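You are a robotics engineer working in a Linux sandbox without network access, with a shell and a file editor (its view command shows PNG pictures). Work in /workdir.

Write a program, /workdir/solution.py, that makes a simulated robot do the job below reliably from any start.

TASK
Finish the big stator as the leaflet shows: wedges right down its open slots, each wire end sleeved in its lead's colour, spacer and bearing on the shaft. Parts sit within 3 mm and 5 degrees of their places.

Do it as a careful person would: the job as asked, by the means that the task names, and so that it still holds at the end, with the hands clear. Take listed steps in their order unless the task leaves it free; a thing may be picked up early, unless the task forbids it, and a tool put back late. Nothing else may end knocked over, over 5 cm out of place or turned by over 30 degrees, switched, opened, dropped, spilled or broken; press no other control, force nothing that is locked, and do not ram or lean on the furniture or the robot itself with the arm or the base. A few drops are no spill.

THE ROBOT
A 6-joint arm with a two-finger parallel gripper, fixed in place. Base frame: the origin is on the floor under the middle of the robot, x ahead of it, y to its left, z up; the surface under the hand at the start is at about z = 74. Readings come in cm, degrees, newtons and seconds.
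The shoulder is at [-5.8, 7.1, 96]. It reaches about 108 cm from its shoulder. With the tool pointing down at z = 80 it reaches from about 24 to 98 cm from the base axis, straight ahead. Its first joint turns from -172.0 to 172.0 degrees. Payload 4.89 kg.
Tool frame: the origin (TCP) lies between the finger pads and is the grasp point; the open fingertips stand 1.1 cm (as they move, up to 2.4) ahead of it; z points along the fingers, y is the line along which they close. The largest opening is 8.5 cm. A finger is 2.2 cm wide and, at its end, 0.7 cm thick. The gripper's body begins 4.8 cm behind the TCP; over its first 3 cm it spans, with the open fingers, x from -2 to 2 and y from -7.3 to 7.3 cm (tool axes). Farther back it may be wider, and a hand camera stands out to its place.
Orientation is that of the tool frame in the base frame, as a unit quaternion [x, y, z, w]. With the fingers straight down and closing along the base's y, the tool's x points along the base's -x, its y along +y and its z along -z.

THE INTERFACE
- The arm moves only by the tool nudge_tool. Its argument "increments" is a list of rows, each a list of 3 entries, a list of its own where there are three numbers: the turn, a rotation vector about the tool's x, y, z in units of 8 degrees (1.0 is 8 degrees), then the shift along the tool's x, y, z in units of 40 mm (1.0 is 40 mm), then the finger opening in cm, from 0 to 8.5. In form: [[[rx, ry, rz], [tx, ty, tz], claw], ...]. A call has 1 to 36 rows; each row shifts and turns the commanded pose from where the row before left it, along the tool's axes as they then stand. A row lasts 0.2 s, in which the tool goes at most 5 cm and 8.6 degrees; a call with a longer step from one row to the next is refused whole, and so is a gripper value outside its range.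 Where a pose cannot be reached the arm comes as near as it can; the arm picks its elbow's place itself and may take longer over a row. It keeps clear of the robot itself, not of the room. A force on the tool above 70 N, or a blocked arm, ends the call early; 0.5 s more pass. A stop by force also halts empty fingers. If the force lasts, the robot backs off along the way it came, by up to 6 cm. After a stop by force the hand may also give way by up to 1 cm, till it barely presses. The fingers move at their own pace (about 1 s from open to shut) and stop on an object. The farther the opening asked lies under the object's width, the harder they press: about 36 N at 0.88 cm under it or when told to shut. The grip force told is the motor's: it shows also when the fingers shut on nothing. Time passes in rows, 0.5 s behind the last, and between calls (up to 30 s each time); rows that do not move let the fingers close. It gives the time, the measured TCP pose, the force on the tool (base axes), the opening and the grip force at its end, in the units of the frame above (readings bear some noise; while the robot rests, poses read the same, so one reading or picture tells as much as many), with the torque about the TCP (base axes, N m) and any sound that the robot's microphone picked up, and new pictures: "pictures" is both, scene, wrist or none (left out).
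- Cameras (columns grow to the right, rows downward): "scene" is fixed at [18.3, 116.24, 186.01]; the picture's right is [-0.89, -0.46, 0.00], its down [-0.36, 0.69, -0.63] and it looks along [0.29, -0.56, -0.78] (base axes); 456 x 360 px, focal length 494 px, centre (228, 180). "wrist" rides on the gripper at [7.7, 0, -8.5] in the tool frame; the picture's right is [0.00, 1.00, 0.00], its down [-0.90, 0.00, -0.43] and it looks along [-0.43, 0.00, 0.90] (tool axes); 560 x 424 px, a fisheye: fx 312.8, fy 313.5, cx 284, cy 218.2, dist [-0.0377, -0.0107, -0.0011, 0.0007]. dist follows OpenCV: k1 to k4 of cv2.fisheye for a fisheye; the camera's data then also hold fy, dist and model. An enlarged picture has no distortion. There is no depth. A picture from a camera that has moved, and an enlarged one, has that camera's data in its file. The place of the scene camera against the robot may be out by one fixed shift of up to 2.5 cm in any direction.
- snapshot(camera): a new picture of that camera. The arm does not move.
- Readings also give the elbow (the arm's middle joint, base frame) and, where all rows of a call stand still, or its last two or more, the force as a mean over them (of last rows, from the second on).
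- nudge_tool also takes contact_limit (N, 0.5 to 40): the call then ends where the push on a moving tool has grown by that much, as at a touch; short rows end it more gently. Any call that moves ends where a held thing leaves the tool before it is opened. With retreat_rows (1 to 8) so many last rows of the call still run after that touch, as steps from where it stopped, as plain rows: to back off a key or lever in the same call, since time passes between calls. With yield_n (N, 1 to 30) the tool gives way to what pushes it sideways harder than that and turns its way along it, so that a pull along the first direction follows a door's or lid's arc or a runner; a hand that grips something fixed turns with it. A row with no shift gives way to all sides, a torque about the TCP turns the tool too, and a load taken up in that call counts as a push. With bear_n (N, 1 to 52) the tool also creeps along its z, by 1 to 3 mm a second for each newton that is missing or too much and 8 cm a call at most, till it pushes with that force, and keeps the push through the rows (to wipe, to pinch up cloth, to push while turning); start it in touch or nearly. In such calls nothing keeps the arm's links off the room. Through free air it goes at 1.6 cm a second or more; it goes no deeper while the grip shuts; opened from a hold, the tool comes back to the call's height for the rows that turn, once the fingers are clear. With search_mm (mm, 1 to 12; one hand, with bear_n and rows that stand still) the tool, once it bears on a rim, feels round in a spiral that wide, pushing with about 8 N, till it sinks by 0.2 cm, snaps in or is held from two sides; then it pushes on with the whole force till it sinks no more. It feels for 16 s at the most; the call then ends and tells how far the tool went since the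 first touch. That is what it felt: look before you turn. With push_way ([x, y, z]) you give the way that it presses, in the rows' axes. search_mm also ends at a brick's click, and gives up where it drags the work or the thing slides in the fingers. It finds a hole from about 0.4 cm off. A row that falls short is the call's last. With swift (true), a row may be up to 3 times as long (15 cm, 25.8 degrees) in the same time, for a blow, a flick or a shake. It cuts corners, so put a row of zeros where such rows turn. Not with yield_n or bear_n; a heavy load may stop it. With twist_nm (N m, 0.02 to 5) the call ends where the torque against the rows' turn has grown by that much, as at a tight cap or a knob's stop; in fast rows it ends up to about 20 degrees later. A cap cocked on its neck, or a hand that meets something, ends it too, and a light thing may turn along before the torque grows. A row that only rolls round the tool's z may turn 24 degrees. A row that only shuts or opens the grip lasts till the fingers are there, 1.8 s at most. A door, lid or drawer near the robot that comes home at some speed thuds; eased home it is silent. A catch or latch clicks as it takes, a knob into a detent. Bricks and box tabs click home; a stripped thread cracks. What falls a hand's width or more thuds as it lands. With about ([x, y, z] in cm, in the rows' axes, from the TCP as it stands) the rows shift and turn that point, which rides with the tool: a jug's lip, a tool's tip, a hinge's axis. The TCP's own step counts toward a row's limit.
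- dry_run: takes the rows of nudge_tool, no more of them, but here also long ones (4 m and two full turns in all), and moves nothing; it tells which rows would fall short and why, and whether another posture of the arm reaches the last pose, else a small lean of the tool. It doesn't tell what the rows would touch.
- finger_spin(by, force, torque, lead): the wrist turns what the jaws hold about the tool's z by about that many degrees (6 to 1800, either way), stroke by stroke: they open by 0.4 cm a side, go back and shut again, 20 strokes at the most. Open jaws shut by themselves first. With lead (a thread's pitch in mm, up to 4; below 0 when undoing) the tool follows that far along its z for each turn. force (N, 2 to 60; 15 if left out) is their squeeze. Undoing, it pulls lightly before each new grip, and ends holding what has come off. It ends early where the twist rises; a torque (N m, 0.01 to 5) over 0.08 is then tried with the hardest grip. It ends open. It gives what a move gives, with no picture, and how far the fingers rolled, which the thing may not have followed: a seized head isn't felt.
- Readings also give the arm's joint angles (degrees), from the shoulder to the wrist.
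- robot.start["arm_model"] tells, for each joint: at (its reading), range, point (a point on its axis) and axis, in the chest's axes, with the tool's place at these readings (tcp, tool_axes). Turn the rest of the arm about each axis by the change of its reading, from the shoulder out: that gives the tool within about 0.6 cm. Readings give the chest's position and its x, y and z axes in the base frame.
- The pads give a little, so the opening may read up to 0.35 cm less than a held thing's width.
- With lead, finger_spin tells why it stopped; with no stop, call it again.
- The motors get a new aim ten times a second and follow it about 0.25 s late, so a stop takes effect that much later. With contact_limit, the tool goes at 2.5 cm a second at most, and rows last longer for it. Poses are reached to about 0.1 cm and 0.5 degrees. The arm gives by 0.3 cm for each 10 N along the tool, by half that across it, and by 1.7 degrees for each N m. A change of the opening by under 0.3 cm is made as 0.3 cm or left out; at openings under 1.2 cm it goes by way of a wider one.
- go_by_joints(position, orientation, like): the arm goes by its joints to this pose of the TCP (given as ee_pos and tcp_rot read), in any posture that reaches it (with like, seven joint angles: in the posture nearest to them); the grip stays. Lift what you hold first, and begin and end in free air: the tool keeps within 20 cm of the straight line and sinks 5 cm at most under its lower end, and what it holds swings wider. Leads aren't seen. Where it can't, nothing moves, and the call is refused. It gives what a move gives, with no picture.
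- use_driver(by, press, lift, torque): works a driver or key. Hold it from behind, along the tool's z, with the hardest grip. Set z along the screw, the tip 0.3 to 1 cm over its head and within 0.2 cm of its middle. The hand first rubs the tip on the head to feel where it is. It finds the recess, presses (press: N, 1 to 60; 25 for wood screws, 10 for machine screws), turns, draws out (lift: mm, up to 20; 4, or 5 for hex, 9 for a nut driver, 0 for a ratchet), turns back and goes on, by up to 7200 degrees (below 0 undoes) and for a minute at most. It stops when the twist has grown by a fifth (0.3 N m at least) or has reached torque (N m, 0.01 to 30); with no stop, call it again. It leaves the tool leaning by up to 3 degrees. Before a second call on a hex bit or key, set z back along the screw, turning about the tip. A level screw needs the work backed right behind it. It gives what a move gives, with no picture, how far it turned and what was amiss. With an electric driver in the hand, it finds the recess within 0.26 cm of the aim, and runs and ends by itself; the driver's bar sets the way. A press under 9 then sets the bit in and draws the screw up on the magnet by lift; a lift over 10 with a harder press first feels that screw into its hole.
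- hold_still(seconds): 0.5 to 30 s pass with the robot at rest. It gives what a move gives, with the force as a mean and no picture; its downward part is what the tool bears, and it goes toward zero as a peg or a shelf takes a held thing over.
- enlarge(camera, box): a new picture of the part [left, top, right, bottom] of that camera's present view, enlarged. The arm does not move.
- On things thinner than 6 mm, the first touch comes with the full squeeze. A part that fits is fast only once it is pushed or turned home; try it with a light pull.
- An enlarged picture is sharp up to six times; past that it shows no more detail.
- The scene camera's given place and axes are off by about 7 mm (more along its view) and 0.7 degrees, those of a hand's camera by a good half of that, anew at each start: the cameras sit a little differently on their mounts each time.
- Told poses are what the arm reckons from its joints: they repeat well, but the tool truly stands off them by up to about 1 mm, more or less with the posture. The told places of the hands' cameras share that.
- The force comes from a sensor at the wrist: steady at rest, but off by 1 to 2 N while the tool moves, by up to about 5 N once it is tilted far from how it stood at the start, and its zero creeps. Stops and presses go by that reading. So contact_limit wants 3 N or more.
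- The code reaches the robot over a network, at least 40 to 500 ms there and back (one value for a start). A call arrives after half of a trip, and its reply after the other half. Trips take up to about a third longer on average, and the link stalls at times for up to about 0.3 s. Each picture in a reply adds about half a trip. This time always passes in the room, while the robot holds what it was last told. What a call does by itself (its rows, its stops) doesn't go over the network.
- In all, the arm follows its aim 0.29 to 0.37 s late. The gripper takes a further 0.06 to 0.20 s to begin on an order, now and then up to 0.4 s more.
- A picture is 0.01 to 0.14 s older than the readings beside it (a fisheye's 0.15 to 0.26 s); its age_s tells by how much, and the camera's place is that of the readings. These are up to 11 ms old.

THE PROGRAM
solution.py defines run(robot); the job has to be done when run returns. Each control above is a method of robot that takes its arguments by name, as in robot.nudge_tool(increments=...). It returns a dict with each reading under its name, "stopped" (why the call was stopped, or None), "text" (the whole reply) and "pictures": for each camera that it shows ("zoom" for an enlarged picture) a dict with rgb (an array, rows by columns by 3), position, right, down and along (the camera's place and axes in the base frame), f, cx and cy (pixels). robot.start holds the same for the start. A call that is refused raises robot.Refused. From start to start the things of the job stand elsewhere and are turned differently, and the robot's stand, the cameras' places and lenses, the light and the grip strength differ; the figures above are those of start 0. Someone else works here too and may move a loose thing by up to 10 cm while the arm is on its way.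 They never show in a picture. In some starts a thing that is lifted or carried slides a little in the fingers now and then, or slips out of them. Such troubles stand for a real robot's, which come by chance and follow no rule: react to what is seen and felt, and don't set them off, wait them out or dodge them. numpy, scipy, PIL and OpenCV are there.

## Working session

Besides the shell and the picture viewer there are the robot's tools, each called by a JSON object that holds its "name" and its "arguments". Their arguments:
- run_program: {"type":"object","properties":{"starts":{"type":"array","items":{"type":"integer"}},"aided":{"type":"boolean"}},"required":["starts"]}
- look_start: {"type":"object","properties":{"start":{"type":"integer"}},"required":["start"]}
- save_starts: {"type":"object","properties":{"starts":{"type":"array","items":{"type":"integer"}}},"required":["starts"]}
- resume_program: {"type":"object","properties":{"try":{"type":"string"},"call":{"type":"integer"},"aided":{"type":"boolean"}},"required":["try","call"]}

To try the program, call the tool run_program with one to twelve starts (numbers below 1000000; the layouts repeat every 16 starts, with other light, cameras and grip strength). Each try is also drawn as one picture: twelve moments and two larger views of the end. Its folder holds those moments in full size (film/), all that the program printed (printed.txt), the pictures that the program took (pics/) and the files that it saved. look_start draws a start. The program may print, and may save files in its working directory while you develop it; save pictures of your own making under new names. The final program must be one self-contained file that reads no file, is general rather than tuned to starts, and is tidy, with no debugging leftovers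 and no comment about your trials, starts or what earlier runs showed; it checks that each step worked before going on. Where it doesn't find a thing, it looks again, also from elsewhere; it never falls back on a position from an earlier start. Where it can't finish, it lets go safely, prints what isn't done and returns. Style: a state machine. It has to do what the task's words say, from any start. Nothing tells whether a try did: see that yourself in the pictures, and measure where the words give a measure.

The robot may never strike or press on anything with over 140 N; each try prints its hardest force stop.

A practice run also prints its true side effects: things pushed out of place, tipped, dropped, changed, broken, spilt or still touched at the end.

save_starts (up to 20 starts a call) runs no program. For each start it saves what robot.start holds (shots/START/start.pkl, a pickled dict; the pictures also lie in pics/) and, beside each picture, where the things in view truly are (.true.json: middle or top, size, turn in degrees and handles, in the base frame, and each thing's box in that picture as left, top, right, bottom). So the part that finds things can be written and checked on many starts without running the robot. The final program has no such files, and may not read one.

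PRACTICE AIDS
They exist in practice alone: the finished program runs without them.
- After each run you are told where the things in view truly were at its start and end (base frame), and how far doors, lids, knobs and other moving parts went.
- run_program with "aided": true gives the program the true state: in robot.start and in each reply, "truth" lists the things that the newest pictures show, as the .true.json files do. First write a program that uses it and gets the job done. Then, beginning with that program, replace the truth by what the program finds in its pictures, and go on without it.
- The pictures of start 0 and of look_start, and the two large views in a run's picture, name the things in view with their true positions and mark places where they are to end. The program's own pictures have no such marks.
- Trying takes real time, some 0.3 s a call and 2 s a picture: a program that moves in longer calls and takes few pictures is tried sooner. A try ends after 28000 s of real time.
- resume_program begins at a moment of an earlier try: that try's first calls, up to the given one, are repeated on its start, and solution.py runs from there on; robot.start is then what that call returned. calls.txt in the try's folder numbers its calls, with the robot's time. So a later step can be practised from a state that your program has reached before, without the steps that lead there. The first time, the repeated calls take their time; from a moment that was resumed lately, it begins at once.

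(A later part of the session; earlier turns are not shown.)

```bash
cd /workdir && cat dev/p2_parts.py
```

```text
# ---------------------------------------------------------------- fitting shapes to edges

class Pose:
    """A place and axes; `pose(points)` takes points of its own frame to the outer one."""

    def __init__(self, at, axes=np.eye(3)):
        self.at, self.axes = np.asarray(at, float), axes

    def __call__(self, points):
        return self.at + np.asarray(points) @ self.axes.T

    def __matmul__(self, inner):
        return Pose(self(inner.at), self.axes @ inner.axes)

    def inverse(self):
        return Pose(-self.at @ self.axes, self.axes.T)

    def moved(self, x):
        """Shifted by x[:3] and turned by x[3:], in its own axes."""
        return self @ Pose(x[:3], turn(x[3:]))

    @property
    def yaw(self):
        return bearing_of(self.axes[:, 0])


def level(at, yaw):
    return Pose(at, turn(UP * yaw))


def box(length, width, low, high):
    return np.array([[x * length / 2, y * width / 2, z] for x in (-1, 1) for y in (-1, 1) for z in (low, high)])


def outline(corners, spacing):
    """The edges of a convex body: its silhouette in a view, with normals that point outward."""
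    def edges(view, pose):
        pixels = view.project(pose(corners))
        hull = cv2.convexHull(pixels.astype(np.float32), returnPoints=False)[:, 0]
        own, normals = [], []
        for i, j in zip(hull, np.roll(hull, -1)):
            n = max(round(np.linalg.norm(corners[j] - corners[i]) / spacing), 1)
            points = corners[i] + (np.arange(n)[:, None] + 0.5) / n * (corners[j] - corners[i])
            here = view.project(pose(points))
            along = unit(view.project(pose(points + 0.001 * (corners[j] - corners[i]))) - here)
            own.append(points)
            normals.append(np.stack([along[:, 1], -along[:, 0]], 1))
        return np.vstack(own), np.vstack(normals)
    return edges


def only(edges, wanted):
    """The part of the edges whose height in their own frame is wanted."""
    def some(view, pose):
        own, normals = edges(view, pose)
        keep = wanted(own[:, 2])
        return own[keep], normals[keep]
    return some


def far_end(edges):
    """The part of an outline that closes it at its upper end."""
    def some(view, pose):
        own, normals = edges(view, pose)
        top = UP * own[:, 2].max()
        keep = normals @ unit(view.project(pose(1.05 * top)) - view.project(pose(top))) > 0.7
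        return own[keep], normals[keep]
    return some


def edge_scores(view, image, edges, pose, shifts):
    """How much of the model lies on edges of the picture, for each shift of the pose."""
    own, normals = edges(view, pose)
    pixels = view.project(pose(own) + shifts[:, None])
    smooth = cv2.GaussianBlur(image.astype(np.float32), None, 1.2)
    right, down = (sample(cv2.Sobel(smooth, cv2.CV_32F, 1 - i, i) / 8, pixels).reshape(*pixels.shape[:2], -1)
                   for i in (0, 1))
    rise = right * normals[:, :1] + down * normals[:, 1:]
    rise = np.linalg.norm(rise, axis=-1) if image.ndim == 3 else rise[..., 0]
    rise = np.maximum(rise - np.linalg.norm(right * normals[:, 1:] - down * normals[:, :1], axis=-1), 0)
    return (rise / (rise + 2.5) * view.shows(pixels)).mean(1)


def seek(view, image, edges, guess, one, other):
    """The guess shifted by up to either vector, either way, to where its edges fit best, and the score."""
    a, b = np.meshgrid(*(np.linspace(-1, 1, 2 * round(np.linalg.norm(v) / 0.015) + 1) for v in (one, other)))
    a, b = a.ravel(), b.ravel()
    shifts = np.outer(a, one) + np.outer(b, other)
    scores = edge_scores(view, image, edges, guess, shifts)
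    best = np.argmax(scores * (1 - 0.1 * (a ** 2 + b ** 2)))
    return Pose(guess.at + shifts[best], guess.axes), scores[best]


def fit(view, image, edges, guess, spread, reaches, least):
    """The pose near the guess that lays the model's edges on the picture's, and the share that fits.

    `edges` gives model points with the picture direction in which the image rises there;
    `spread` is how far each of the guess's six values may be off; `reaches` are the search
    widths in cm, and `least` is the weakest slope that counts as an edge.
    """
    spread = np.asarray(spread, float)
    scale = view.f[0] / np.linalg.norm(guess.at - view.at)
    x = np.zeros(6)
    for reach in reaches:
        pose = guess.moved(x * spread)
        own, normals = edges(view, pose)
        pixels = view.project(pose(own))
        shown = view.shows(pixels)
        if shown.sum() < 8:
            return guess, 0.0
        found, slope = find_edges(image, pixels[shown], normals[shown], max(round(reach * scale), 2))
        good = slope > least
        own, found, normals = own[shown][good], found[good], normals[shown][good]

        def misfit(x):
            return np.sum((view.project(guess.moved(x * spread)(own)) - found) * normals, 1)

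        width = max(reach * scale / 4, 0.6)
        x = least_squares(lambda x: np.r_[np.arcsinh(2 * misfit(x) / width) / 2, 0.5 * x], x,
                          loss="soft_l1", f_scale=1.0).x
    return guess.moved(x * spread), np.sum(np.abs(misfit(x)) < max(0.025 * scale, 1.2)) / len(shown)


# ---------------------------------------------------------------- the parts

def ring_edges(height, rims):
    """The edges of a ring's bright top faces. A rim is (radius, chamfer, side on which it is dark)."""
    def edges(view, pose):
        toward = unit((view.at - pose.at) @ pose.axes * [1, 1, 0])
        own, normals = [], []
        for radius, chamfer, dark in rims:
            points, out = circle(UP * height, radius, 48)
            points += chamfer * (dark * out - UP) * (dark * out @ toward > -0.5)[:, None]
            own.append(points)
            normals.append(level_normals(view, pose(points), -dark * out @ pose.axes.T)[1])
        return np.vstack(own), np.vstack(normals)
    return edges


@dataclass(frozen=True, eq=False)
class Block:
    """A wooden block in which parts stand. Its frame: origin on the table, y along its length."""
    name: str
    size: tuple
    stands: np.ndarray


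@dataclass(frozen=True, eq=False)
class Kind:
    """A kind of part. Its frame: origin in the middle of its lower end, z up, y from pad to pad."""
    name: str
    height: float
    width: float
    edges: object
    foot: float  # the height of its lower end over the core once it is fitted
    held: float  # how much of its height the fingers take
    opening: float
    play: tuple  # how far it may be off its mouth along x and y and still go in
    plain: float  # the edge score from which it is plainly seen to be fitted
    push_fit: bool = False
    block: Block = None
    lying: object = None  # its edges when it lies along x

    @property
    def radius(self):
        return max(self.width / 2, 0.33)


@dataclass
class Stray:
    """A part that has fallen: where the fingertips are to meet it, its long axis, and whether it lies flat."""
    at: np.ndarray
    axis: np.ndarray
    flat: bool


def slender(corners, height, thickness):
    """The edges of a wedge or sleeve, standing and lying."""
    return dict(edges=outline(corners, 0.05),
                lying=outline(corners[:, [2, 0, 1]] + [-height / 2, 0, thickness / 2], 0.05))


BLOCK_HEIGHT, PEG_HEIGHT = 1.6, 2.0
WEDGE_BLOCK = Block("wedge block", (9.0, 15.5),
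                    np.array([[x, y, 0.6] for x in (-2.5, 2.5) for y in (-5.4, -1.8, 1.8, 5.4)]))
PEG_BLOCK = Block("peg block", (5.0, 15.6), np.array([[0.0, y, BLOCK_HEIGHT] for y in (-5.7, -1.9, 1.9, 5.7)]))
BLOCKS = (WEDGE_BLOCK, PEG_BLOCK)

WEDGE = Kind("wedge", 3.2, 0.28, foot=-2.13, held=1.0, opening=1.6, play=(0.15, 0.09), plain=0.2,
             push_fit=True, block=WEDGE_BLOCK,
             **slender(np.vstack([box(0.6, 0.28, 0.17, 3.03), box(0.4, 0.16, 0.0, 3.2)]), 3.2, 0.28))
SLEEVE = Kind("sleeve", 3.4, 0.6, foot=WINDING_TOP, held=1.0, opening=1.8, play=(0.11, 0.11), plain=0.42,
              block=PEG_BLOCK, **slender(np.vstack([circle(UP * z, 0.3, 20)[0] for z in (0, 3.4)]), 3.4, 0.6))
SPACER = Kind("spacer", 1.0, 2.3, foot=SHOULDER_TOP, held=0.65, opening=3.6, play=(0.09, 0.09), plain=0.2,
              edges=ring_edges(1.0, [(1.12, 0.035, 1), (0.84, 0.07, -1)]))
BEARING = Kind("bearing", 1.3, 4.2, foot=SHOULDER_TOP + SPACER.height, held=1.0, opening=5.5, play=(0.09, 0.09),
               plain=0.2, push_fit=True, edges=ring_edges(1.3, [(1.77, 0.035, -1), (1.137, 0.035, 1)]))


# ---------------------------------------------------------------- finding things on the table

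def hues(rgb):
    """Red over green and green over blue."""
    return np.stack([log_ratio(rgb, 0, 1), log_ratio(rgb, 1, 2)], -1)


def ramp(value, low, high):
    return np.clip((value - low) / (high - low), 0, 1).astype(np.float32)


def table_hue(view, stator):
    rgb, points = view.plan(stator.at - UP * CORE_HEIGHT, 25, 0.5)
    own = stator.inverse()(points)
    return np.median(hues(rgb)[(own[..., 0] < 0) & (np.hypot(own[..., 0], own[..., 1]) > 12)], 0)


def glares(rgb):
    return ramp(rgb[..., 0], 240, 250)


def is_table(rgb, tint):
    return ramp(np.linalg.norm(hues(rgb) - tint, axis=-1), 0.14, 0.08) * (rgb.max(-1) > 30) * (1 - glares(rgb))


def is_wood(rgb, tint):
    warm, yellow = np.moveaxis(hues(rgb) - tint, -1, 0)
    return np.maximum(ramp(warm, 0.1, 0.2) * ramp(warm, 0.65, 0.5) * ramp(yellow, -0.02, 0.05), glares(rgb))


def find_block(view, tint, centre, half, block):
    """The rough pose of the block, or None."""
    step = 0.4
    rgb, points = view.plan(centre + UP * BLOCK_HEIGHT, half, step)
    wood, table = is_wood(rgb, tint), is_table(rgb, tint)
    r, angle = polar_grid(12, step)
    best, pose = 0.6, None
    for yaw in range(0, 180, 6):
        a = np.radians(angle - yaw)
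        out = np.maximum(abs(r * np.cos(a)) - block.size[0] / 2, abs(r * np.sin(a)) - block.size[1] / 2)
        band = (out > 0.8) & (out < 2.4)
        score = area_mean(wood, out < 0) * np.sqrt(np.abs(area_mean(table, band))) - 2 * area_mean(wood, band)
        if score.max() > best:
            best, pose = score.max(), level(points[peak(score)] - UP * BLOCK_HEIGHT, yaw)
    log("  find", block.name, best)  #dbg
    return pose


def fit_block(view, guess, block):
    edges = outline(box(*block.size, 0, BLOCK_HEIGHT), 0.4)
    cool = 255 * log_ratio(view.rgb, 1, 0)
    pose, share = fit(view, cool, edges, guess, [2, 2, 0, 0, 0, 10], (1.2, 0.8, 0.4, 0.2), 4)
    log("  fit", block.name, pose.at, pose.yaw, share)  #dbg
    return pose if share > 0.4 else None


def find_ring(view, tint, centre, half, kind):
    """The rough pose of the spacer or the bearing, or None."""
    step = 0.12
    rgb, points = view.plan(centre + UP * kind.height, half, step)
    r, angle = polar_grid(kind.width / 2 + 1.7, step)
    sides = [abs(wrap(angle - a)) < 45 for a in range(0, 360, 90)]
    if kind is SPACER:
        warm, yellow = np.moveaxis(hues(rgb) - tint, -1, 0)
        image = np.maximum(ramp(yellow, 0.1, 0.3) * ramp(warm, 0.7, 0.55), glares(rgb))
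        face, beside, least = (r > 0.8) & (r < 1.1), (r > 1.9) & (r < 2.3), 0.55
    else:
        image = np.log(grey(rgb) + 10)
        face, beside, least = (abs(r - 0.98) < 0.12) | (abs(r - 1.92) < 0.12), abs(r - 1.45) < 0.2, 0.2
    score = np.min([area_mean(image, face & s) - area_mean(image, beside & s) / (1 + (kind is SPACER))
                    for s in sides], 0)
    score *= ramp(area_mean(is_table(rgb, tint), (r > kind.width / 2 + 0.7) & (r < kind.width / 2 + 1.6)), 0.2, 0.6)
    log("  find", kind.name, score.max(), points[peak(score)])  #dbg
    return Pose(points[peak(score)] - UP * kind.height) if score.max() > least else None


def find_leaflet(view, tint, stator):
    """The pose of the leaflet's foot, with x pointing to the back."""
    step = 0.5
    rgb, points = view.plan(stator.at - UP * CORE_HEIGHT, 45, step)
    table = is_table(rgb, tint)
    warm, yellow = np.moveaxis(hues(rgb) - tint, -1, 0)
    bright = grey(rgb) / np.median(grey(rgb)[table > 0.9])
    paper = ramp(bright, 0.9, 1.1) * ramp(warm, 0.05, 0.1) * ramp(yellow, 0.08, 0.03)
    behind = stator.inverse()(points)[..., 0] > 5
    r, angle = polar_grid(22, step)
    best, pose = 1.2, None
    for yaw in stator.yaw + np.arange(-30, 31, 3):
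        back, within = r * np.cos(np.radians(angle - yaw)), abs(r * np.sin(np.radians(angle - yaw))) < 21
        score = behind * (area_mean(paper, within & (back > 0) & (back < 1.5))
                          + area_mean(table - paper, within & (back < 0) & (back > -1.5)))
        if score.max() > best:
            best, pose = score.max(), level(points[peak(score)], yaw)
    return pose


def stands_at(view, pose, kind, span):
    """The wedge or sleeve that stands within `span` of the pose, and how sure that is."""
    top = only(kind.edges, lambda z: z > kind.height - 1.5)
    return seek(view, view.rgb, top, pose, span * pose.axes[:, 0], span * pose.axes[:, 1])


def lies_at(view, pose, kind, span):
    """The wedge or sleeve that lies within `span` of the pose (x along it), and how sure that is."""
    guesses = [pose.moved([0, 0, 0, 0, 0, yaw]) for yaw in (-10, -5, 0, 5, 10)]
    pose = max((seek(view, view.rgb, kind.lying, guess, *(span * guess.axes.T[:2])) for guess in guesses),
               key=lambda found: found[1])[0]
    pose = fit(view, view.rgb, kind.lying, pose, [0.1, 0.1, 0, 0, 0, 3], (0.12, 0.08, 0.05), 3)[0]
    return pose, edge_scores(view, view.rgb, kind.lying, pose, np.zeros((1, 3)))[0]


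def sleeve_colour(view, pose, tint):
    """The colour of the sleeve that stands here, from its hues and its brightness against the block."""
    def seen(height, radius):
        return np.median(sample(view.rgb, view.project(pose(circle(UP * height, radius, 16)[0]))[None])[0], 0)

    top, ground = seen(SLEEVE.height, 0.24), seen(0, 1.2)
    looks = np.r_[hues(top) - tint, 0.5 * np.log((grey(top) + 8) / (grey(ground) + 8))]
    typical = dict(blue=(-0.1, -0.5, -0.1), red=(0.9, 0.1, -0.1), black=(0.2, 0.0, -0.35), yellow=(0.2, 0.55, 0.1))
    return min(typical, key=lambda colour: np.linalg.norm(looks - typical[colour]))


def read_leads(views, stator, tint):
    """The angle of the wire end that belongs to each colour of lead."""
    def shares(view, angle):
        own = np.linspace(1.4, 2.8, 15)[:, None, None] * heading(angle + np.linspace(-20, 20, 41)) + 0.7 * UP
        warm, yellow = np.moveaxis(hues(sample(view.rgb, view.project(stator(own)))) - tint, -1, 0)
        return np.mean([(warm > 0.65) & (yellow < 0.5), (warm < 0.55) & (yellow > 0.6), yellow < -0.3], (1, 2))

    seen = np.median([[shares(view, angle) for angle in WIRE_ANGLES] for view in views], 0).T
    leads, wires = linear_sum_assignment(seen, maximize=True)
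    log("  leads", seen[leads, wires], seen.sum())  #dbg
    if seen[leads, wires].min() < 0.02:
        raise Retry("can't tell the leads' colours")
    angles = {colour: WIRE_ANGLES[j] for colour, j in zip(("red", "yellow", "blue"), wires)}
    return dict(angles, black=(set(WIRE_ANGLES) - set(angles.values())).pop())


# ---------------------------------------------------------------- finding a part that has fallen

def novelties(view, before, centre, half, step, size):
    """Where the picture, laid on the table, shows a thing of this size that the earlier one didn't."""
    now, old = (np.log(v.plan(centre, half, step)[0] + 25) for v in (view, before))
    changed = np.maximum(now - cv2.dilate(old, None), cv2.erode(old, None) - now).clip(0)
    around = cv2.medianBlur((40 * now).round().astype(np.uint8), 2 * round(size / step) + 1) / 40
    return (np.linalg.norm(changed, axis=-1) > 0.08) & (np.linalg.norm(now - around, axis=-1) > 0.12)


def find_strays(views, befores, centre, kind, accounted_for):
    """Yields the middle and the long axis of each new thing that has the part's size, the surest first.

    Every picture votes for the points in space that it shows as new.
    """
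    half, step = 48, 0.12
    heights = np.arange(0.06, CORE_HEIGHT + SHAFT_TOP + 2, step)
    corner = centre + [-half, -half, heights[0]]
    cells = 2 * round(half / step) + 1
    votes = np.zeros((cells, cells, len(heights)), np.uint8)
    for view, before in zip(views, befores):
        new = novelties(view, before, centre, half, step, max(kind.width, 1.0)).astype(np.uint8)
        row, column, _ = (view.at - corner) / step
        for k, height in enumerate(heights):
            s = 1 - height / (view.at[2] - centre[2])
            votes[..., k] += cv2.warpAffine(new, np.array([[s, 0, (1 - s) * column], [0, s, (1 - s) * row]]),
                                            (cells, cells), flags=cv2.INTER_NEAREST)
    for least in range(len(views), 1, -1):
        labels = ndimage.label(votes >= least)[0]
        for number, part in enumerate(ndimage.find_objects(labels), 1):
            points = corner + step * (np.argwhere(labels[part] == number) + [p.start for p in part])
            points = points[~accounted_for(points)] if len(points) > 60 else []
            if len(points) < 60:
                continue
            axes = np.linalg.eigh(np.cov(points.T))[1]
            low, high = np.percentile(points @ axes, (1, 99), axis=0)
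            _, wide, long = high - low + step
            if kind.block:
                fits = abs(long - kind.height) < 0.7 and wide < 1.5
            else:
                fits = np.all(abs(np.ptp(points[:, :2], axis=0) / kind.width - 1) < 0.3)
            if long > 1.5: log("  blob", least, len(points), axes @ (low + high) / 2, axes[:, 2], high - low + step, fits)  #dbg
            if fits:
                yield axes @ (low + high) / 2, axes[:, 2]
```

```bash
cd /workdir && cat dev/p3_hand.py
```

```text
# ---------------------------------------------------------------- the hand

FINGER_HALF = 1.1


def finger_reach(opening):
    """How far the fingertips stand ahead of the TCP."""
    return 2.38 - 5.7 + np.sqrt(5.7 ** 2 - (opening / 2 - 0.62) ** 2)


def hand_hull(opening):
    """Points on the outside of the fingers, the body and the camera, in the tool frame."""
    behind = np.r_[0:8:0.8, 8:25:1.5]
    wide = np.maximum(opening / 2 + np.interp(behind, [0, 1.6, 2.5, 7.2], [0.7, 0.9, 2.0, 3.1]),
                      np.interp(behind, [2.5, 7.2, 10, 17], [0, 6.0, 7.3, 5.5]))
    deep = np.interp(behind, [1.8, 4, 7.2, 10, 13], [FINGER_HALF, 1.8, 2.0, 3.8, 5.0])
    points = [[i * x, j * y, finger_reach(opening) - b] for b, x, y in zip(behind, deep, wide)
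              for i in (-1, -0.5, 0, 0.5, 1) for j in (-1, -0.75, -0.5, 0.5, 0.75, 1)]
    return np.array(points + [[x, y, z] for x in np.r_[3:12:1.6] for y in (-2.5, 0, 2.5) for z in (-7, -9, -11)])


class Hand:
    """Moves the tool in the base frame and takes calibrated pictures."""

    STIFFNESS = 22.0  # N per cm along the tool
    WIDEST = 8.5
    CAMERA_AT = np.array([7.7, 0.0, -8.37])
    FLANGE, WRIST_LINK, WRIST_ASIDE, ARM = 24.2, 10.0, 13.4, 81.5

    def __init__(self, robot):
        self.robot = robot
        self.reply = robot.start
        self.opening = self.WIDEST
        self.zero = 0.0
        self.mount = np.zeros(7)
        self.base = np.add(robot.start["chest position"], robot.start["arm_model"]["point"][0])
        self.lens = robot.start["pictures"]["wrist"]
        self.camera = Pose(self.CAMERA_AT, self.axes.T @ View(self.lens).axes)
        self.offsets = []
        self.view(self.lens)

    @property
    def at(self):
        return np.array(self.reply["ee_pos"]) - np.mean(self.offsets, 0)

    @property
    def axes(self):
        return Rotation.from_quat(self.reply["tcp_rot"]).as_matrix()

    @property
    def pose(self):
        return Pose(self.at, self.axes)

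    @property
    def yaw(self):
        return bearing_of(np.cross(self.axes[:, 1], UP))

    @property
    def lean(self):
        z = self.axes[:, 2]
        return float(np.degrees(np.arctan2(-z @ heading(self.yaw), -z[2])))

    @property
    def width(self):
        return self.reply["gripper_width"]

    @property
    def push(self):
        return self.reply["force"][2] - self.zero

    @property
    def holds(self):
        return self.opening == 0 and self.width > 0.12

    def wrist(self, place, yaw, lean):
        """The middles of the three wrist joints with the tool at this stop."""
        along = pointing_down(yaw, lean)[:, 2]
        last = place - self.FLANGE * along
        out = last - self.base
        left = heading(bearing_of(out) + np.degrees(np.arccos(min(self.WRIST_ASIDE / np.hypot(*out[:2]), 1))))
        middle = last + self.WRIST_LINK * unit(np.cross(left, along))
        return np.array([middle - self.WRIST_ASIDE * left, middle, last])

    def spare_reach(self, place, yaw, lean):
        return self.ARM - np.linalg.norm(self.wrist(place, yaw, lean)[0] - self.base)

    def within_reach(self, place, yaw, lean):
        """The stop, drawn toward the robot as far as the arm needs."""
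        while self.spare_reach(place, yaw, lean) < 0.3 and np.hypot(*place[:2]) > 40:
            place = place - 0.25 * heading(bearing_of(place))
        return place, yaw, lean

    def send(self, rows, **options):
        """Runs the rows; tells whether they ran to their end."""
        for i in range(0, len(rows), 36):
            self.reply = self.robot.nudge_tool(increments=rows[i:i + 36], **options)
            moved(self, options)  #dbg
            if self.reply["stopped"]:
                return False
        return True

    def row(self, rotvec=(0, 0, 0), shift=(0, 0, 0)):
        return [[float(a) / 8 for a in rotvec], [float(s) / 4 for s in shift], float(self.opening)]

    def travel(self, *stops, pace=3.2):
        """Goes in straight lines through the stops, each (place, yaw, lean).

        The yaw turns the way that keeps the camera on the robot's side of the wrist.
        """
        at, axes, lean = self.at, self.axes, self.lean
        yaw = bearing_of(at) + wrap(self.yaw - bearing_of(at))
        rows = []
        for place, to_yaw, to_lean in stops:
            to_yaw = bearing_of(place) + wrap(to_yaw - bearing_of(place))
            swing = np.hypot(to_yaw - yaw, to_lean - lean)
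            n = int(max(np.linalg.norm(place - at) / pace, swing / 7.0)) + 1
            for k in range(1, n + 1):
                then = pointing_down(yaw + (to_yaw - yaw) * k / n, lean + (to_lean - lean) * k / n)
                rotvec = Rotation.from_matrix(axes.T @ then).as_rotvec(degrees=True)
                rows.append(self.row(rotvec, axes.T @ (place - at) / n))
                axes = then
            at, yaw, lean = place, to_yaw, to_lean
        held = self.holds
        if not self.send(rows + [self.row()]):
            raise Retry("it slipped out" if held and not self.holds else "the arm was stopped on its way")

    def shift(self, *legs, pace=0.5, rest=1, **options):
        """Shifts the tool by one leg after the other (base axes), `pace` cm a row."""
        rows = []
        for leg in legs:
            n = int(np.linalg.norm(leg) / pace - 1e-6) + 1
            rows += [self.row(shift=self.axes.T @ leg / n)] * n
        return self.send(rows + [self.row()] * rest, **options)

    def settle(self, goal, within=0.04):
        """Brings the TCP exactly to the goal, in free air, and takes the force there as zero.

        The joints stick on small steps, so each correction rides on the same small loop.
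        """
        aside = 0.4 * heading(bearing_of(goal) + 90)
        for _ in range(6):
            self.shift(0.6 * UP + aside, goal - self.at - aside, -0.6 * UP, pace=0.4, rest=2)
            error = goal - self.at
            if np.hypot(*error[:2]) < within and abs(error[2]) < 2 * within:
                break
        self.zero = self.reply["force"][2]
        log("  settle", _ + 1, error)  #dbg

    def press(self, height, most):
        """Lowers the TCP to the height against up to `most` newtons; tells how much way is left."""
        free = True
        for _ in range(60):
            left, before = self.at[2] - height, self.at[2]
            if left < 0.04 or self.push > most:
                break
            if free:
                free = self.shift(-UP * left, pace=0.1 if left < 1.5 else 0.2, rest=2, contact_limit=4)
            else:
                step = np.clip(min(left, (most - self.push) / self.STIFFNESS), 0.12, 0.3)
                self.shift(-UP * step, pace=0.15, rest=2)
                free = self.push < 2.5 and before - self.at[2] > 0.6 * step
            log("  press", self.at[2] - height, self.push)  #dbg
        return self.at[2] - height

    def feel_down(self, depth):
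        """Lowers the tool by up to `depth` till it touches something; tells whether it did."""
        return not self.shift(-UP * depth, pace=0.15, rest=2, contact_limit=4)

    def relax(self):
        """Takes the push off what the tool rests on."""
        for _ in range(3):
            if self.push > 2:
                self.shift(UP * self.push / self.STIFFNESS, rest=2)

    def grip(self, opening):
        self.opening = opening
        self.send([self.row()])

    def viewpoint(self, target, distance, yaw, lean):
        """The stop from which the camera looks straight at the target."""
        axes = pointing_down(yaw, lean)
        return target - axes @ self.camera(UP * distance), yaw, lean

    def view(self, picture):
        """The picture as a view. Its camera also shows how far the TCP's reading is offset."""
        view = View(picture, self.mount)
        self.offsets.append(self.reply["ee_pos"] + self.axes @ self.CAMERA_AT - view.told_at)
        shown(view, self)  #dbg
        return view

    def look(self):
        return self.view(self.robot.snapshot(camera="wrist")["pictures"]["wrist"])

    def zoom(self, points, margin=8):
        """An enlarged picture that holds these points."""
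        camera = self.pose @ self.camera
        now = dict(self.lens, position=camera.at, **dict(zip(("right", "down", "along"), camera.axes.T)))
        pixels = View(now, self.mount).project(np.reshape(points, (-1, 3)))
        size = np.array(self.lens["rgb"].shape[1::-1])
        half = min(max(np.ptp(pixels, axis=0).max() / 2 + margin, 47), size.min() / 2)
        middle = np.clip((pixels.min(0) + pixels.max(0)) / 2, half, size - half)
        frame = [int(v) for v in (*(middle - half), *(middle + half))]
        return self.view(self.robot.enlarge(camera="wrist", box=frame)["pictures"]["zoom"])
```

```bash
cd /workdir && sed -n 1,300p dev/p4_job.py
```

```text
# ---------------------------------------------------------------- the table

class Table:
    """What is known to stand on the table, and the room that it leaves."""

    def __init__(self, stator, overview):
        self.stator, self.overview = stator, overview
        self.top = stator.at[2] - CORE_HEIGHT
        self.tint = table_hue(overview, stator)
        self.leaflet = find_leaflet(overview, self.tint, stator) or stator @ Pose([9, 0, -CORE_HEIGHT])
        self.places = {}
        self.standing = {block: np.ones(len(block.stands), bool) for block in BLOCKS}
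        self.fitted = []  # (kind, place of its lower end)
        for thing in (*BLOCKS, SPACER, BEARING):
            self.spot(overview, thing, stator.at, 45)

    def on_top(self, place):
        return np.r_[place[:2], self.top]

    def spot(self, view, thing, centre, half):
        """Looks for a block or a ring in the picture and notes its pose."""
        find = find_block if isinstance(thing, Block) else find_ring
        pose = find(view, self.tint, self.on_top(centre), half, thing)
        if pose:
            self.places[thing] = pose
        return pose

    def polar(self, point):
        """The distance from the shaft and the angle round it, which is 180 at the front."""
        own = self.stator.inverse()(point)
        return np.hypot(*own[:2]), bearing_of(own) % 360

    def beside_block(self, block, points):
        x, y, _ = self.places[block].inverse()(points).T
        return np.maximum(abs(x) - block.size[0] / 2, abs(y) - block.size[1] / 2)

    def level_under(self, point):
        """The height of the table or of the block at this place."""
        on_block = any(self.beside_block(block, point) < 0 for block in BLOCKS if block in self.places)
        return self.top + BLOCK_HEIGHT * on_block

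    def parts(self):
        """The parts that are fitted or known to wait: (kind, place of its lower end)."""
        waiting = [(kind, self.places[kind.block](stand)) for kind in (WEDGE, SLEEVE) if kind.block in self.places
                   for stand in kind.block.stands[self.standing[kind.block]]]
        return self.fitted + waiting + [(kind, self.places[kind].at) for kind in (SPACER, BEARING) if kind in self.places]

    def holds_part(self, points):
        """Which points belong to one of those parts."""
        return np.any([(np.linalg.norm((points - at)[:, :2], axis=1) < kind.radius + 0.25)
                       & (abs(points[:, 2] - at[2] - kind.height / 2) < kind.height / 2 + 0.6 * kind.radius + 0.3)
                       for kind, at in self.parts()], 0)

    def gaps(self, points, floor=-np.inf):
        """The distance from each point to the nearest thing that rises over the floor."""
        posts = [(self.stator(UP * WINDING_TOP), CORE_R + 0.15), (self.stator(UP * SHOULDER_TOP), SPACER.radius),
                 (self.stator(UP * SHAFT_TOP), 0.75)]
        posts += [(self.stator(WIRE_R * heading(angle) + UP * WIRE_TIP), 0.1) for angle in WIRE_ANGLES]
        posts += [(at + UP * kind.height, kind.radius) for kind, at in self.parts()]
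        if PEG_BLOCK in self.places:
            posts += [(self.places[PEG_BLOCK](stand + UP * PEG_HEIGHT), 0.1) for stand in PEG_BLOCK.stands]
        gaps = [np.maximum(np.linalg.norm((points - top)[:, :2], axis=1) - radius, points[:, 2] - top[2])
                for top, radius in posts if top[2] > floor]
        gaps += [np.maximum(self.beside_block(block, points), points[:, 2] - self.top - BLOCK_HEIGHT)
                 for block in BLOCKS if block in self.places and self.top + BLOCK_HEIGHT > floor]
        x, y, z = self.leaflet.inverse()(points).T
        return np.min(gaps + [np.maximum(abs(y) - 24, 0.45 * z - 0.89 * x)], 0)

    def lookouts(self, near):
        """Places that between them show the whole table, the nearest first."""
        places = [self.on_top(self.stator(r * heading(a)))
                  for r, angles in ((14, (90, 180, 270)), (32, (70, 120, 180, 240, 290))) for a in angles]
        return [self.on_top(near)] + sorted(places, key=lambda place: np.linalg.norm((place - near)[:2]))

    def free_place(self, near):
        """A place on the bare table in front of the stator, with room all round."""
        places = np.array([self.on_top(self.stator(r * heading(a)))
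                           for r in range(15, 25, 3) for a in range(120, 241, 10)])
        around = places[:, None] + np.vstack([circle(0, r, 12)[0] for r in (2, 5, 8)])
        bare = is_table(sample(self.overview.rgb, self.overview.project(around)), self.tint).mean(1)
        merit = np.minimum(self.gaps(places + UP * 0.1), 11) + 15 * bare - 0.08 * np.linalg.norm(places - near, axis=1)
        return places[np.argmax(merit)]


# ---------------------------------------------------------------- the job

@dataclass
class Task:
    name: str
    kind: Kind
    angle: float = 0.0
    colour: str = ""
    done: bool = False


class Job:
    """The state machine. Each state is a method that returns the next one.

    survey -> choose -> find -> pick -> carry -> insert -> (seat) -> check -> choose ... -> park
    A part that has fallen goes find -> search -> pick or gather, and by way of lay_down
    where it lies awkwardly. Any trouble leads to recover.
    """

    MOST_TROUBLES = 20  # with one part
    ROUND = 13.0  # parts are carried round the stator at this distance from its shaft
    FLAT_LEAN = 60.0  # of the tool, where it takes a lying part by its end

    def __init__(self, robot):
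        self.robot, self.hand = robot, Hand(robot)
        self.table = self.stator = None
        self.stations, self.befores = [], []  # stops that overlook the table, and how it looked from them
        self.tasks, self.task = [], None
        self.troubles = 0
        self.mislaid = False
        self.part = None  # its pose where it stands or lies
        self.held = None  # its pose in the tool frame
        self.rest_lean = 0.0  # the tool's lean at which it can be let go on the table
        self.mouth = None
        self.random = np.random.default_rng(0)

    def run(self):
        state = self.survey
        while state:
            log("STATE", state.__name__, self.task and self.task.name)  #dbg
            note(job=self, state=state.__name__)  #dbg
            try:
                state = state()
            except (Retry, self.robot.Refused) as trouble:
                print(f"{self.task.name if self.task else 'survey'}: {trouble}")
                log("RETRY", trouble)  #dbg
                self.troubles += 1
                state = self.recover if self.troubles < self.MOST_TROUBLES + 8 else None
        left = [task.name for task in self.tasks if not task.done] if self.tasks else ["everything"]
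        print("Not done: " + ", ".join(left) if left else "The stator is finished.")

    # ---- moving about

    @property
    def cruise(self):
        """The TCP's height at which the hand clears the shaft."""
        return self.stator.at[2] + SHAFT_TOP + 6.5

    def room(self, stop, opening, floor=-np.inf):
        """How far hand and wrist stay clear of things at this stop."""
        points = Pose(stop[0], pointing_down(*stop[1:]))(hand_hull(opening))
        return min(self.table.gaps(points, floor).min(), self.table.gaps(self.hand.wrist(*stop)).min() - 6)

    def merit(self, stop, opening, floor):
        """Ranks the ways to stand at a place: room and reach first, then the least turn."""
        place, yaw, lean = stop
        swing = abs(wrap(yaw - bearing_of(place) + 7))
        spare = min(self.room(stop, opening, floor), self.hand.spare_reach(place + 3 * UP, yaw, lean), 1.5)
        return spare - 0.002 * swing - 0.1 * max(swing - 150, 0)

    def route(self, place, yaw, lean, height):
        """Stops that lead up to the height, round the stator's front and to above the place."""
        hand = self.hand
        (r0, a0), (r1, a1) = self.table.polar(hand.at), self.table.polar(place)
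        a0, a1 = a1 if r0 < 2 else a0, a0 if r1 < 2 else a1
        ends = np.array([[r0, a0, wrap(hand.yaw - bearing_of(hand.at)), hand.lean],
                         [r1, a1, wrap(yaw - bearing_of(place)), lean]])
        steps = np.linspace(*ends, int((np.ptp(ends, axis=0) / [8, 20, 30, 20]).max()) + 3)
        stops = [(np.r_[hand.at[:2], max(hand.at[2], height)], hand.yaw, hand.lean)]
        for i, (r, angle, swing, tilt) in enumerate(steps):
            at = self.stator(max(r, self.ROUND * hand.holds) * heading(angle))
            at[2] = max(height, hand.at[2] * (i == 0), place[2] * (i == len(steps) - 1))
            stops.append((at, bearing_of(at) + swing, tilt))
        stops.append((np.r_[place[:2], max(place[2], height)], yaw, lean))
        return [hand.within_reach(*stop) for stop in stops]

    def go(self, place, yaw, lean=0.0):
        """Goes to the place: the empty hand over everything, a part no higher than it needs to."""
        hand = self.hand
        lowest = self.cruise
        if hand.holds:
            over_stator = max(self.table.polar(at)[0] < CORE_R + 3 for at in (hand.at, place))
            lowest = self.stator.at[2] + np.linalg.norm(self.held.at) + 2.0 + 2.5 * (over_stator and self.mislaid)
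        for height in np.arange(lowest, self.cruise + 7, 3):
            stops = self.route(place, yaw, lean, height)
            if min(self.room(stop, hand.width) for stop in stops[:-1]) > 2:
                break
        hand.travel(*stops, (place, yaw, lean))

    def look_from(self, stop):
        hand = self.hand
        hand.opening = hand.WIDEST
        self.go(*hand.within_reach(*stop))
        hand.send([hand.row()])
        return hand.look()

    def look_at(self, place, turn_by=0):
        """A picture of the place, from another side after each trouble."""
        yaw = bearing_of(place) + (0, 35, -35)[(self.troubles + turn_by) % 3]
        place = self.hand.viewpoint(self.table.on_top(place), 33, yaw, 0)[0]
        return self.look_from((np.r_[place[:2], self.cruise], yaw, 0))

    # ---- seeing things

    def locate(self, thing):
        """Looks for a block or a ring where it was last seen, then all over the table."""
        table = self.table
        near = table.places[thing].at if thing in table.places else self.hand.at
        for i, lookout in enumerate(table.lookouts(near)):
            view = self.look_at(lookout, i)
            pose = table.spot(view, thing, lookout, 24)
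            if pose and np.linalg.norm(pose.at - lookout) > 6:
                view = self.look_at(pose.at, i)
                pose = table.spot(view, thing, pose.at, 16)
            if pose and isinstance(thing, Block):
                pose = fit_block(view, pose, thing)
            if pose:
                return pose
        table.places.pop(thing, None)
        return None

    def see_stands(self, kind):
        """Finds the kind's block; gives the parts that stand in it by colour, the clearest one of each."""
        table, block = self.table, kind.block
        pose = self.locate(block)
        if pose is None:
            self.troubles += 4
            raise Retry(f"can't find the {block.name}")
        view = self.hand.zoom(pose(box(*block.size, 0, 5)))
        table.places[block] = pose = fit_block(view, pose, block) or pose
        found = [stands_at(view, pose @ Pose(stand), kind, 0.15) for stand in block.stands]
        scores = np.array([score for _, score in found])
        table.standing[block] = scores > 0.47
        log("  stands", scores)  #dbg
        return {sleeve_colour(view, found[i][0], table.tint) if kind is SLEEVE else "": pose @ Pose(block.stands[i])
                for i in np.argsort(scores) if table.standing[block][i]}

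    def see_part(self, pose):
        """An enlarged picture of the task's part at this pose, and the image in which its edges show."""
        kind = self.task.kind
        view = self.hand.zoom(pose(box(kind.width + 0.6, kind.width + 0.6, 0, kind.height)))
        return view, view.rgb if kind.block else grey(view.rgb)

    def see_held(self, *spans):
        """Measures the part in the fingers: whether it has slid down, and where it is within the spans."""
        hand, kind = self.hand, self.task.kind
        if not hand.holds:
            raise Retry("it slipped out")
        pose, score = hand.pose @ self.held, 1.0
        view, image = self.see_part(pose)
        if self.held.axes[2, 2] < -0.92:
            top, aside = far_end(kind.edges) if kind.block else kind.edges, 0.06 * hand.axes[:, 1]
            firm = seek(view, grey(view.rgb), top, pose, 0.15 * UP, aside)[1]
            slid, loose = seek(view, grey(view.rgb), top, Pose(pose.at - 0.6 * UP, pose.axes), 0.4 * UP, aside)
            if loose > firm + 0.08:
                log("  SLID", firm, loose, slid.at - pose.at)  #dbg
                pose = Pose(np.r_[pose.at[:2], slid.at[2]], pose.axes)
        if spans:
            pose, score = seek(view, image, only(kind.edges, lambda z: z < 1.4), pose, *spans)
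            log("  held", (hand.pose @ self.held).inverse()(pose.at), score, hand.width)  #dbg
        truth_near(hand, pose @ Pose(UP * kind.height / 2), kind.name)  #dbg
        self.held = hand.pose.inverse() @ pose
        if score < 0.2:
            raise Retry("it sits badly in the fingers")

    def see_stator(self):
        """The stator as the camera sees it from here, which takes out the arm's own error."""
        own, outward = stator_edges([task.angle for task in self.tasks if task.kind is WEDGE and not task.done])
        close = np.linalg.norm((self.stator(own) - self.hand.at)[:, :2], axis=1) < 8
        own, outward = own[close], outward[close]
        view = self.hand.zoom(self.stator(own))

        def edges(view, pose):
            return own, level_normals(view, pose(own), outward @ pose.axes.T)[1]

        pose, share = fit(view, grey(view.rgb), edges, self.stator, [0.1, 0.1, 0, 0, 0, 0], (0.15, 0.08, 0.05), 4)
        log("  stator", pose.at - self.stator.at, share, len(own))  #dbg
        return pose if share * len(own) > 20 and np.linalg.norm(pose.at - self.stator.at) < 0.25 else self.stator

    def mouth_on(self, stator):
        """Where the task's part goes in; x is the way of a wedge's broad side."""
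        kind, angle = self.task.kind, self.task.angle
        if kind is WEDGE:
            return stator @ level(SLOT_R * heading(angle), angle + 90)
        if kind is SLEEVE:
            return stator @ level(WIRE_R * heading(angle) + UP * WIRE_TIP, angle + 180)
        return stator @ Pose(UP * SHAFT_TOP)

    @property
    def home(self):
        """The pose in which the task's part is to end."""
        return Pose(np.r_[self.mouth.at[:2], self.stator.at[2] + self.task.kind.foot], self.mouth.axes)

    # ---- states

    def survey(self):
        """Finds the stator, calibrates the hand camera on it, reads its leads and looks over the table."""
        hand = self.hand
        rough = None
        if self.troubles % 2 == 0:
            scene = View(self.robot.snapshot(camera="scene")["pictures"]["scene"])
            rough = find_stator(scene, np.array([45, 0, 81.0]), 90)
        if rough is None:
            rough = 70 * heading((30, 0, 60, -30)[self.troubles // 2 % 4]) + 81 * UP
```

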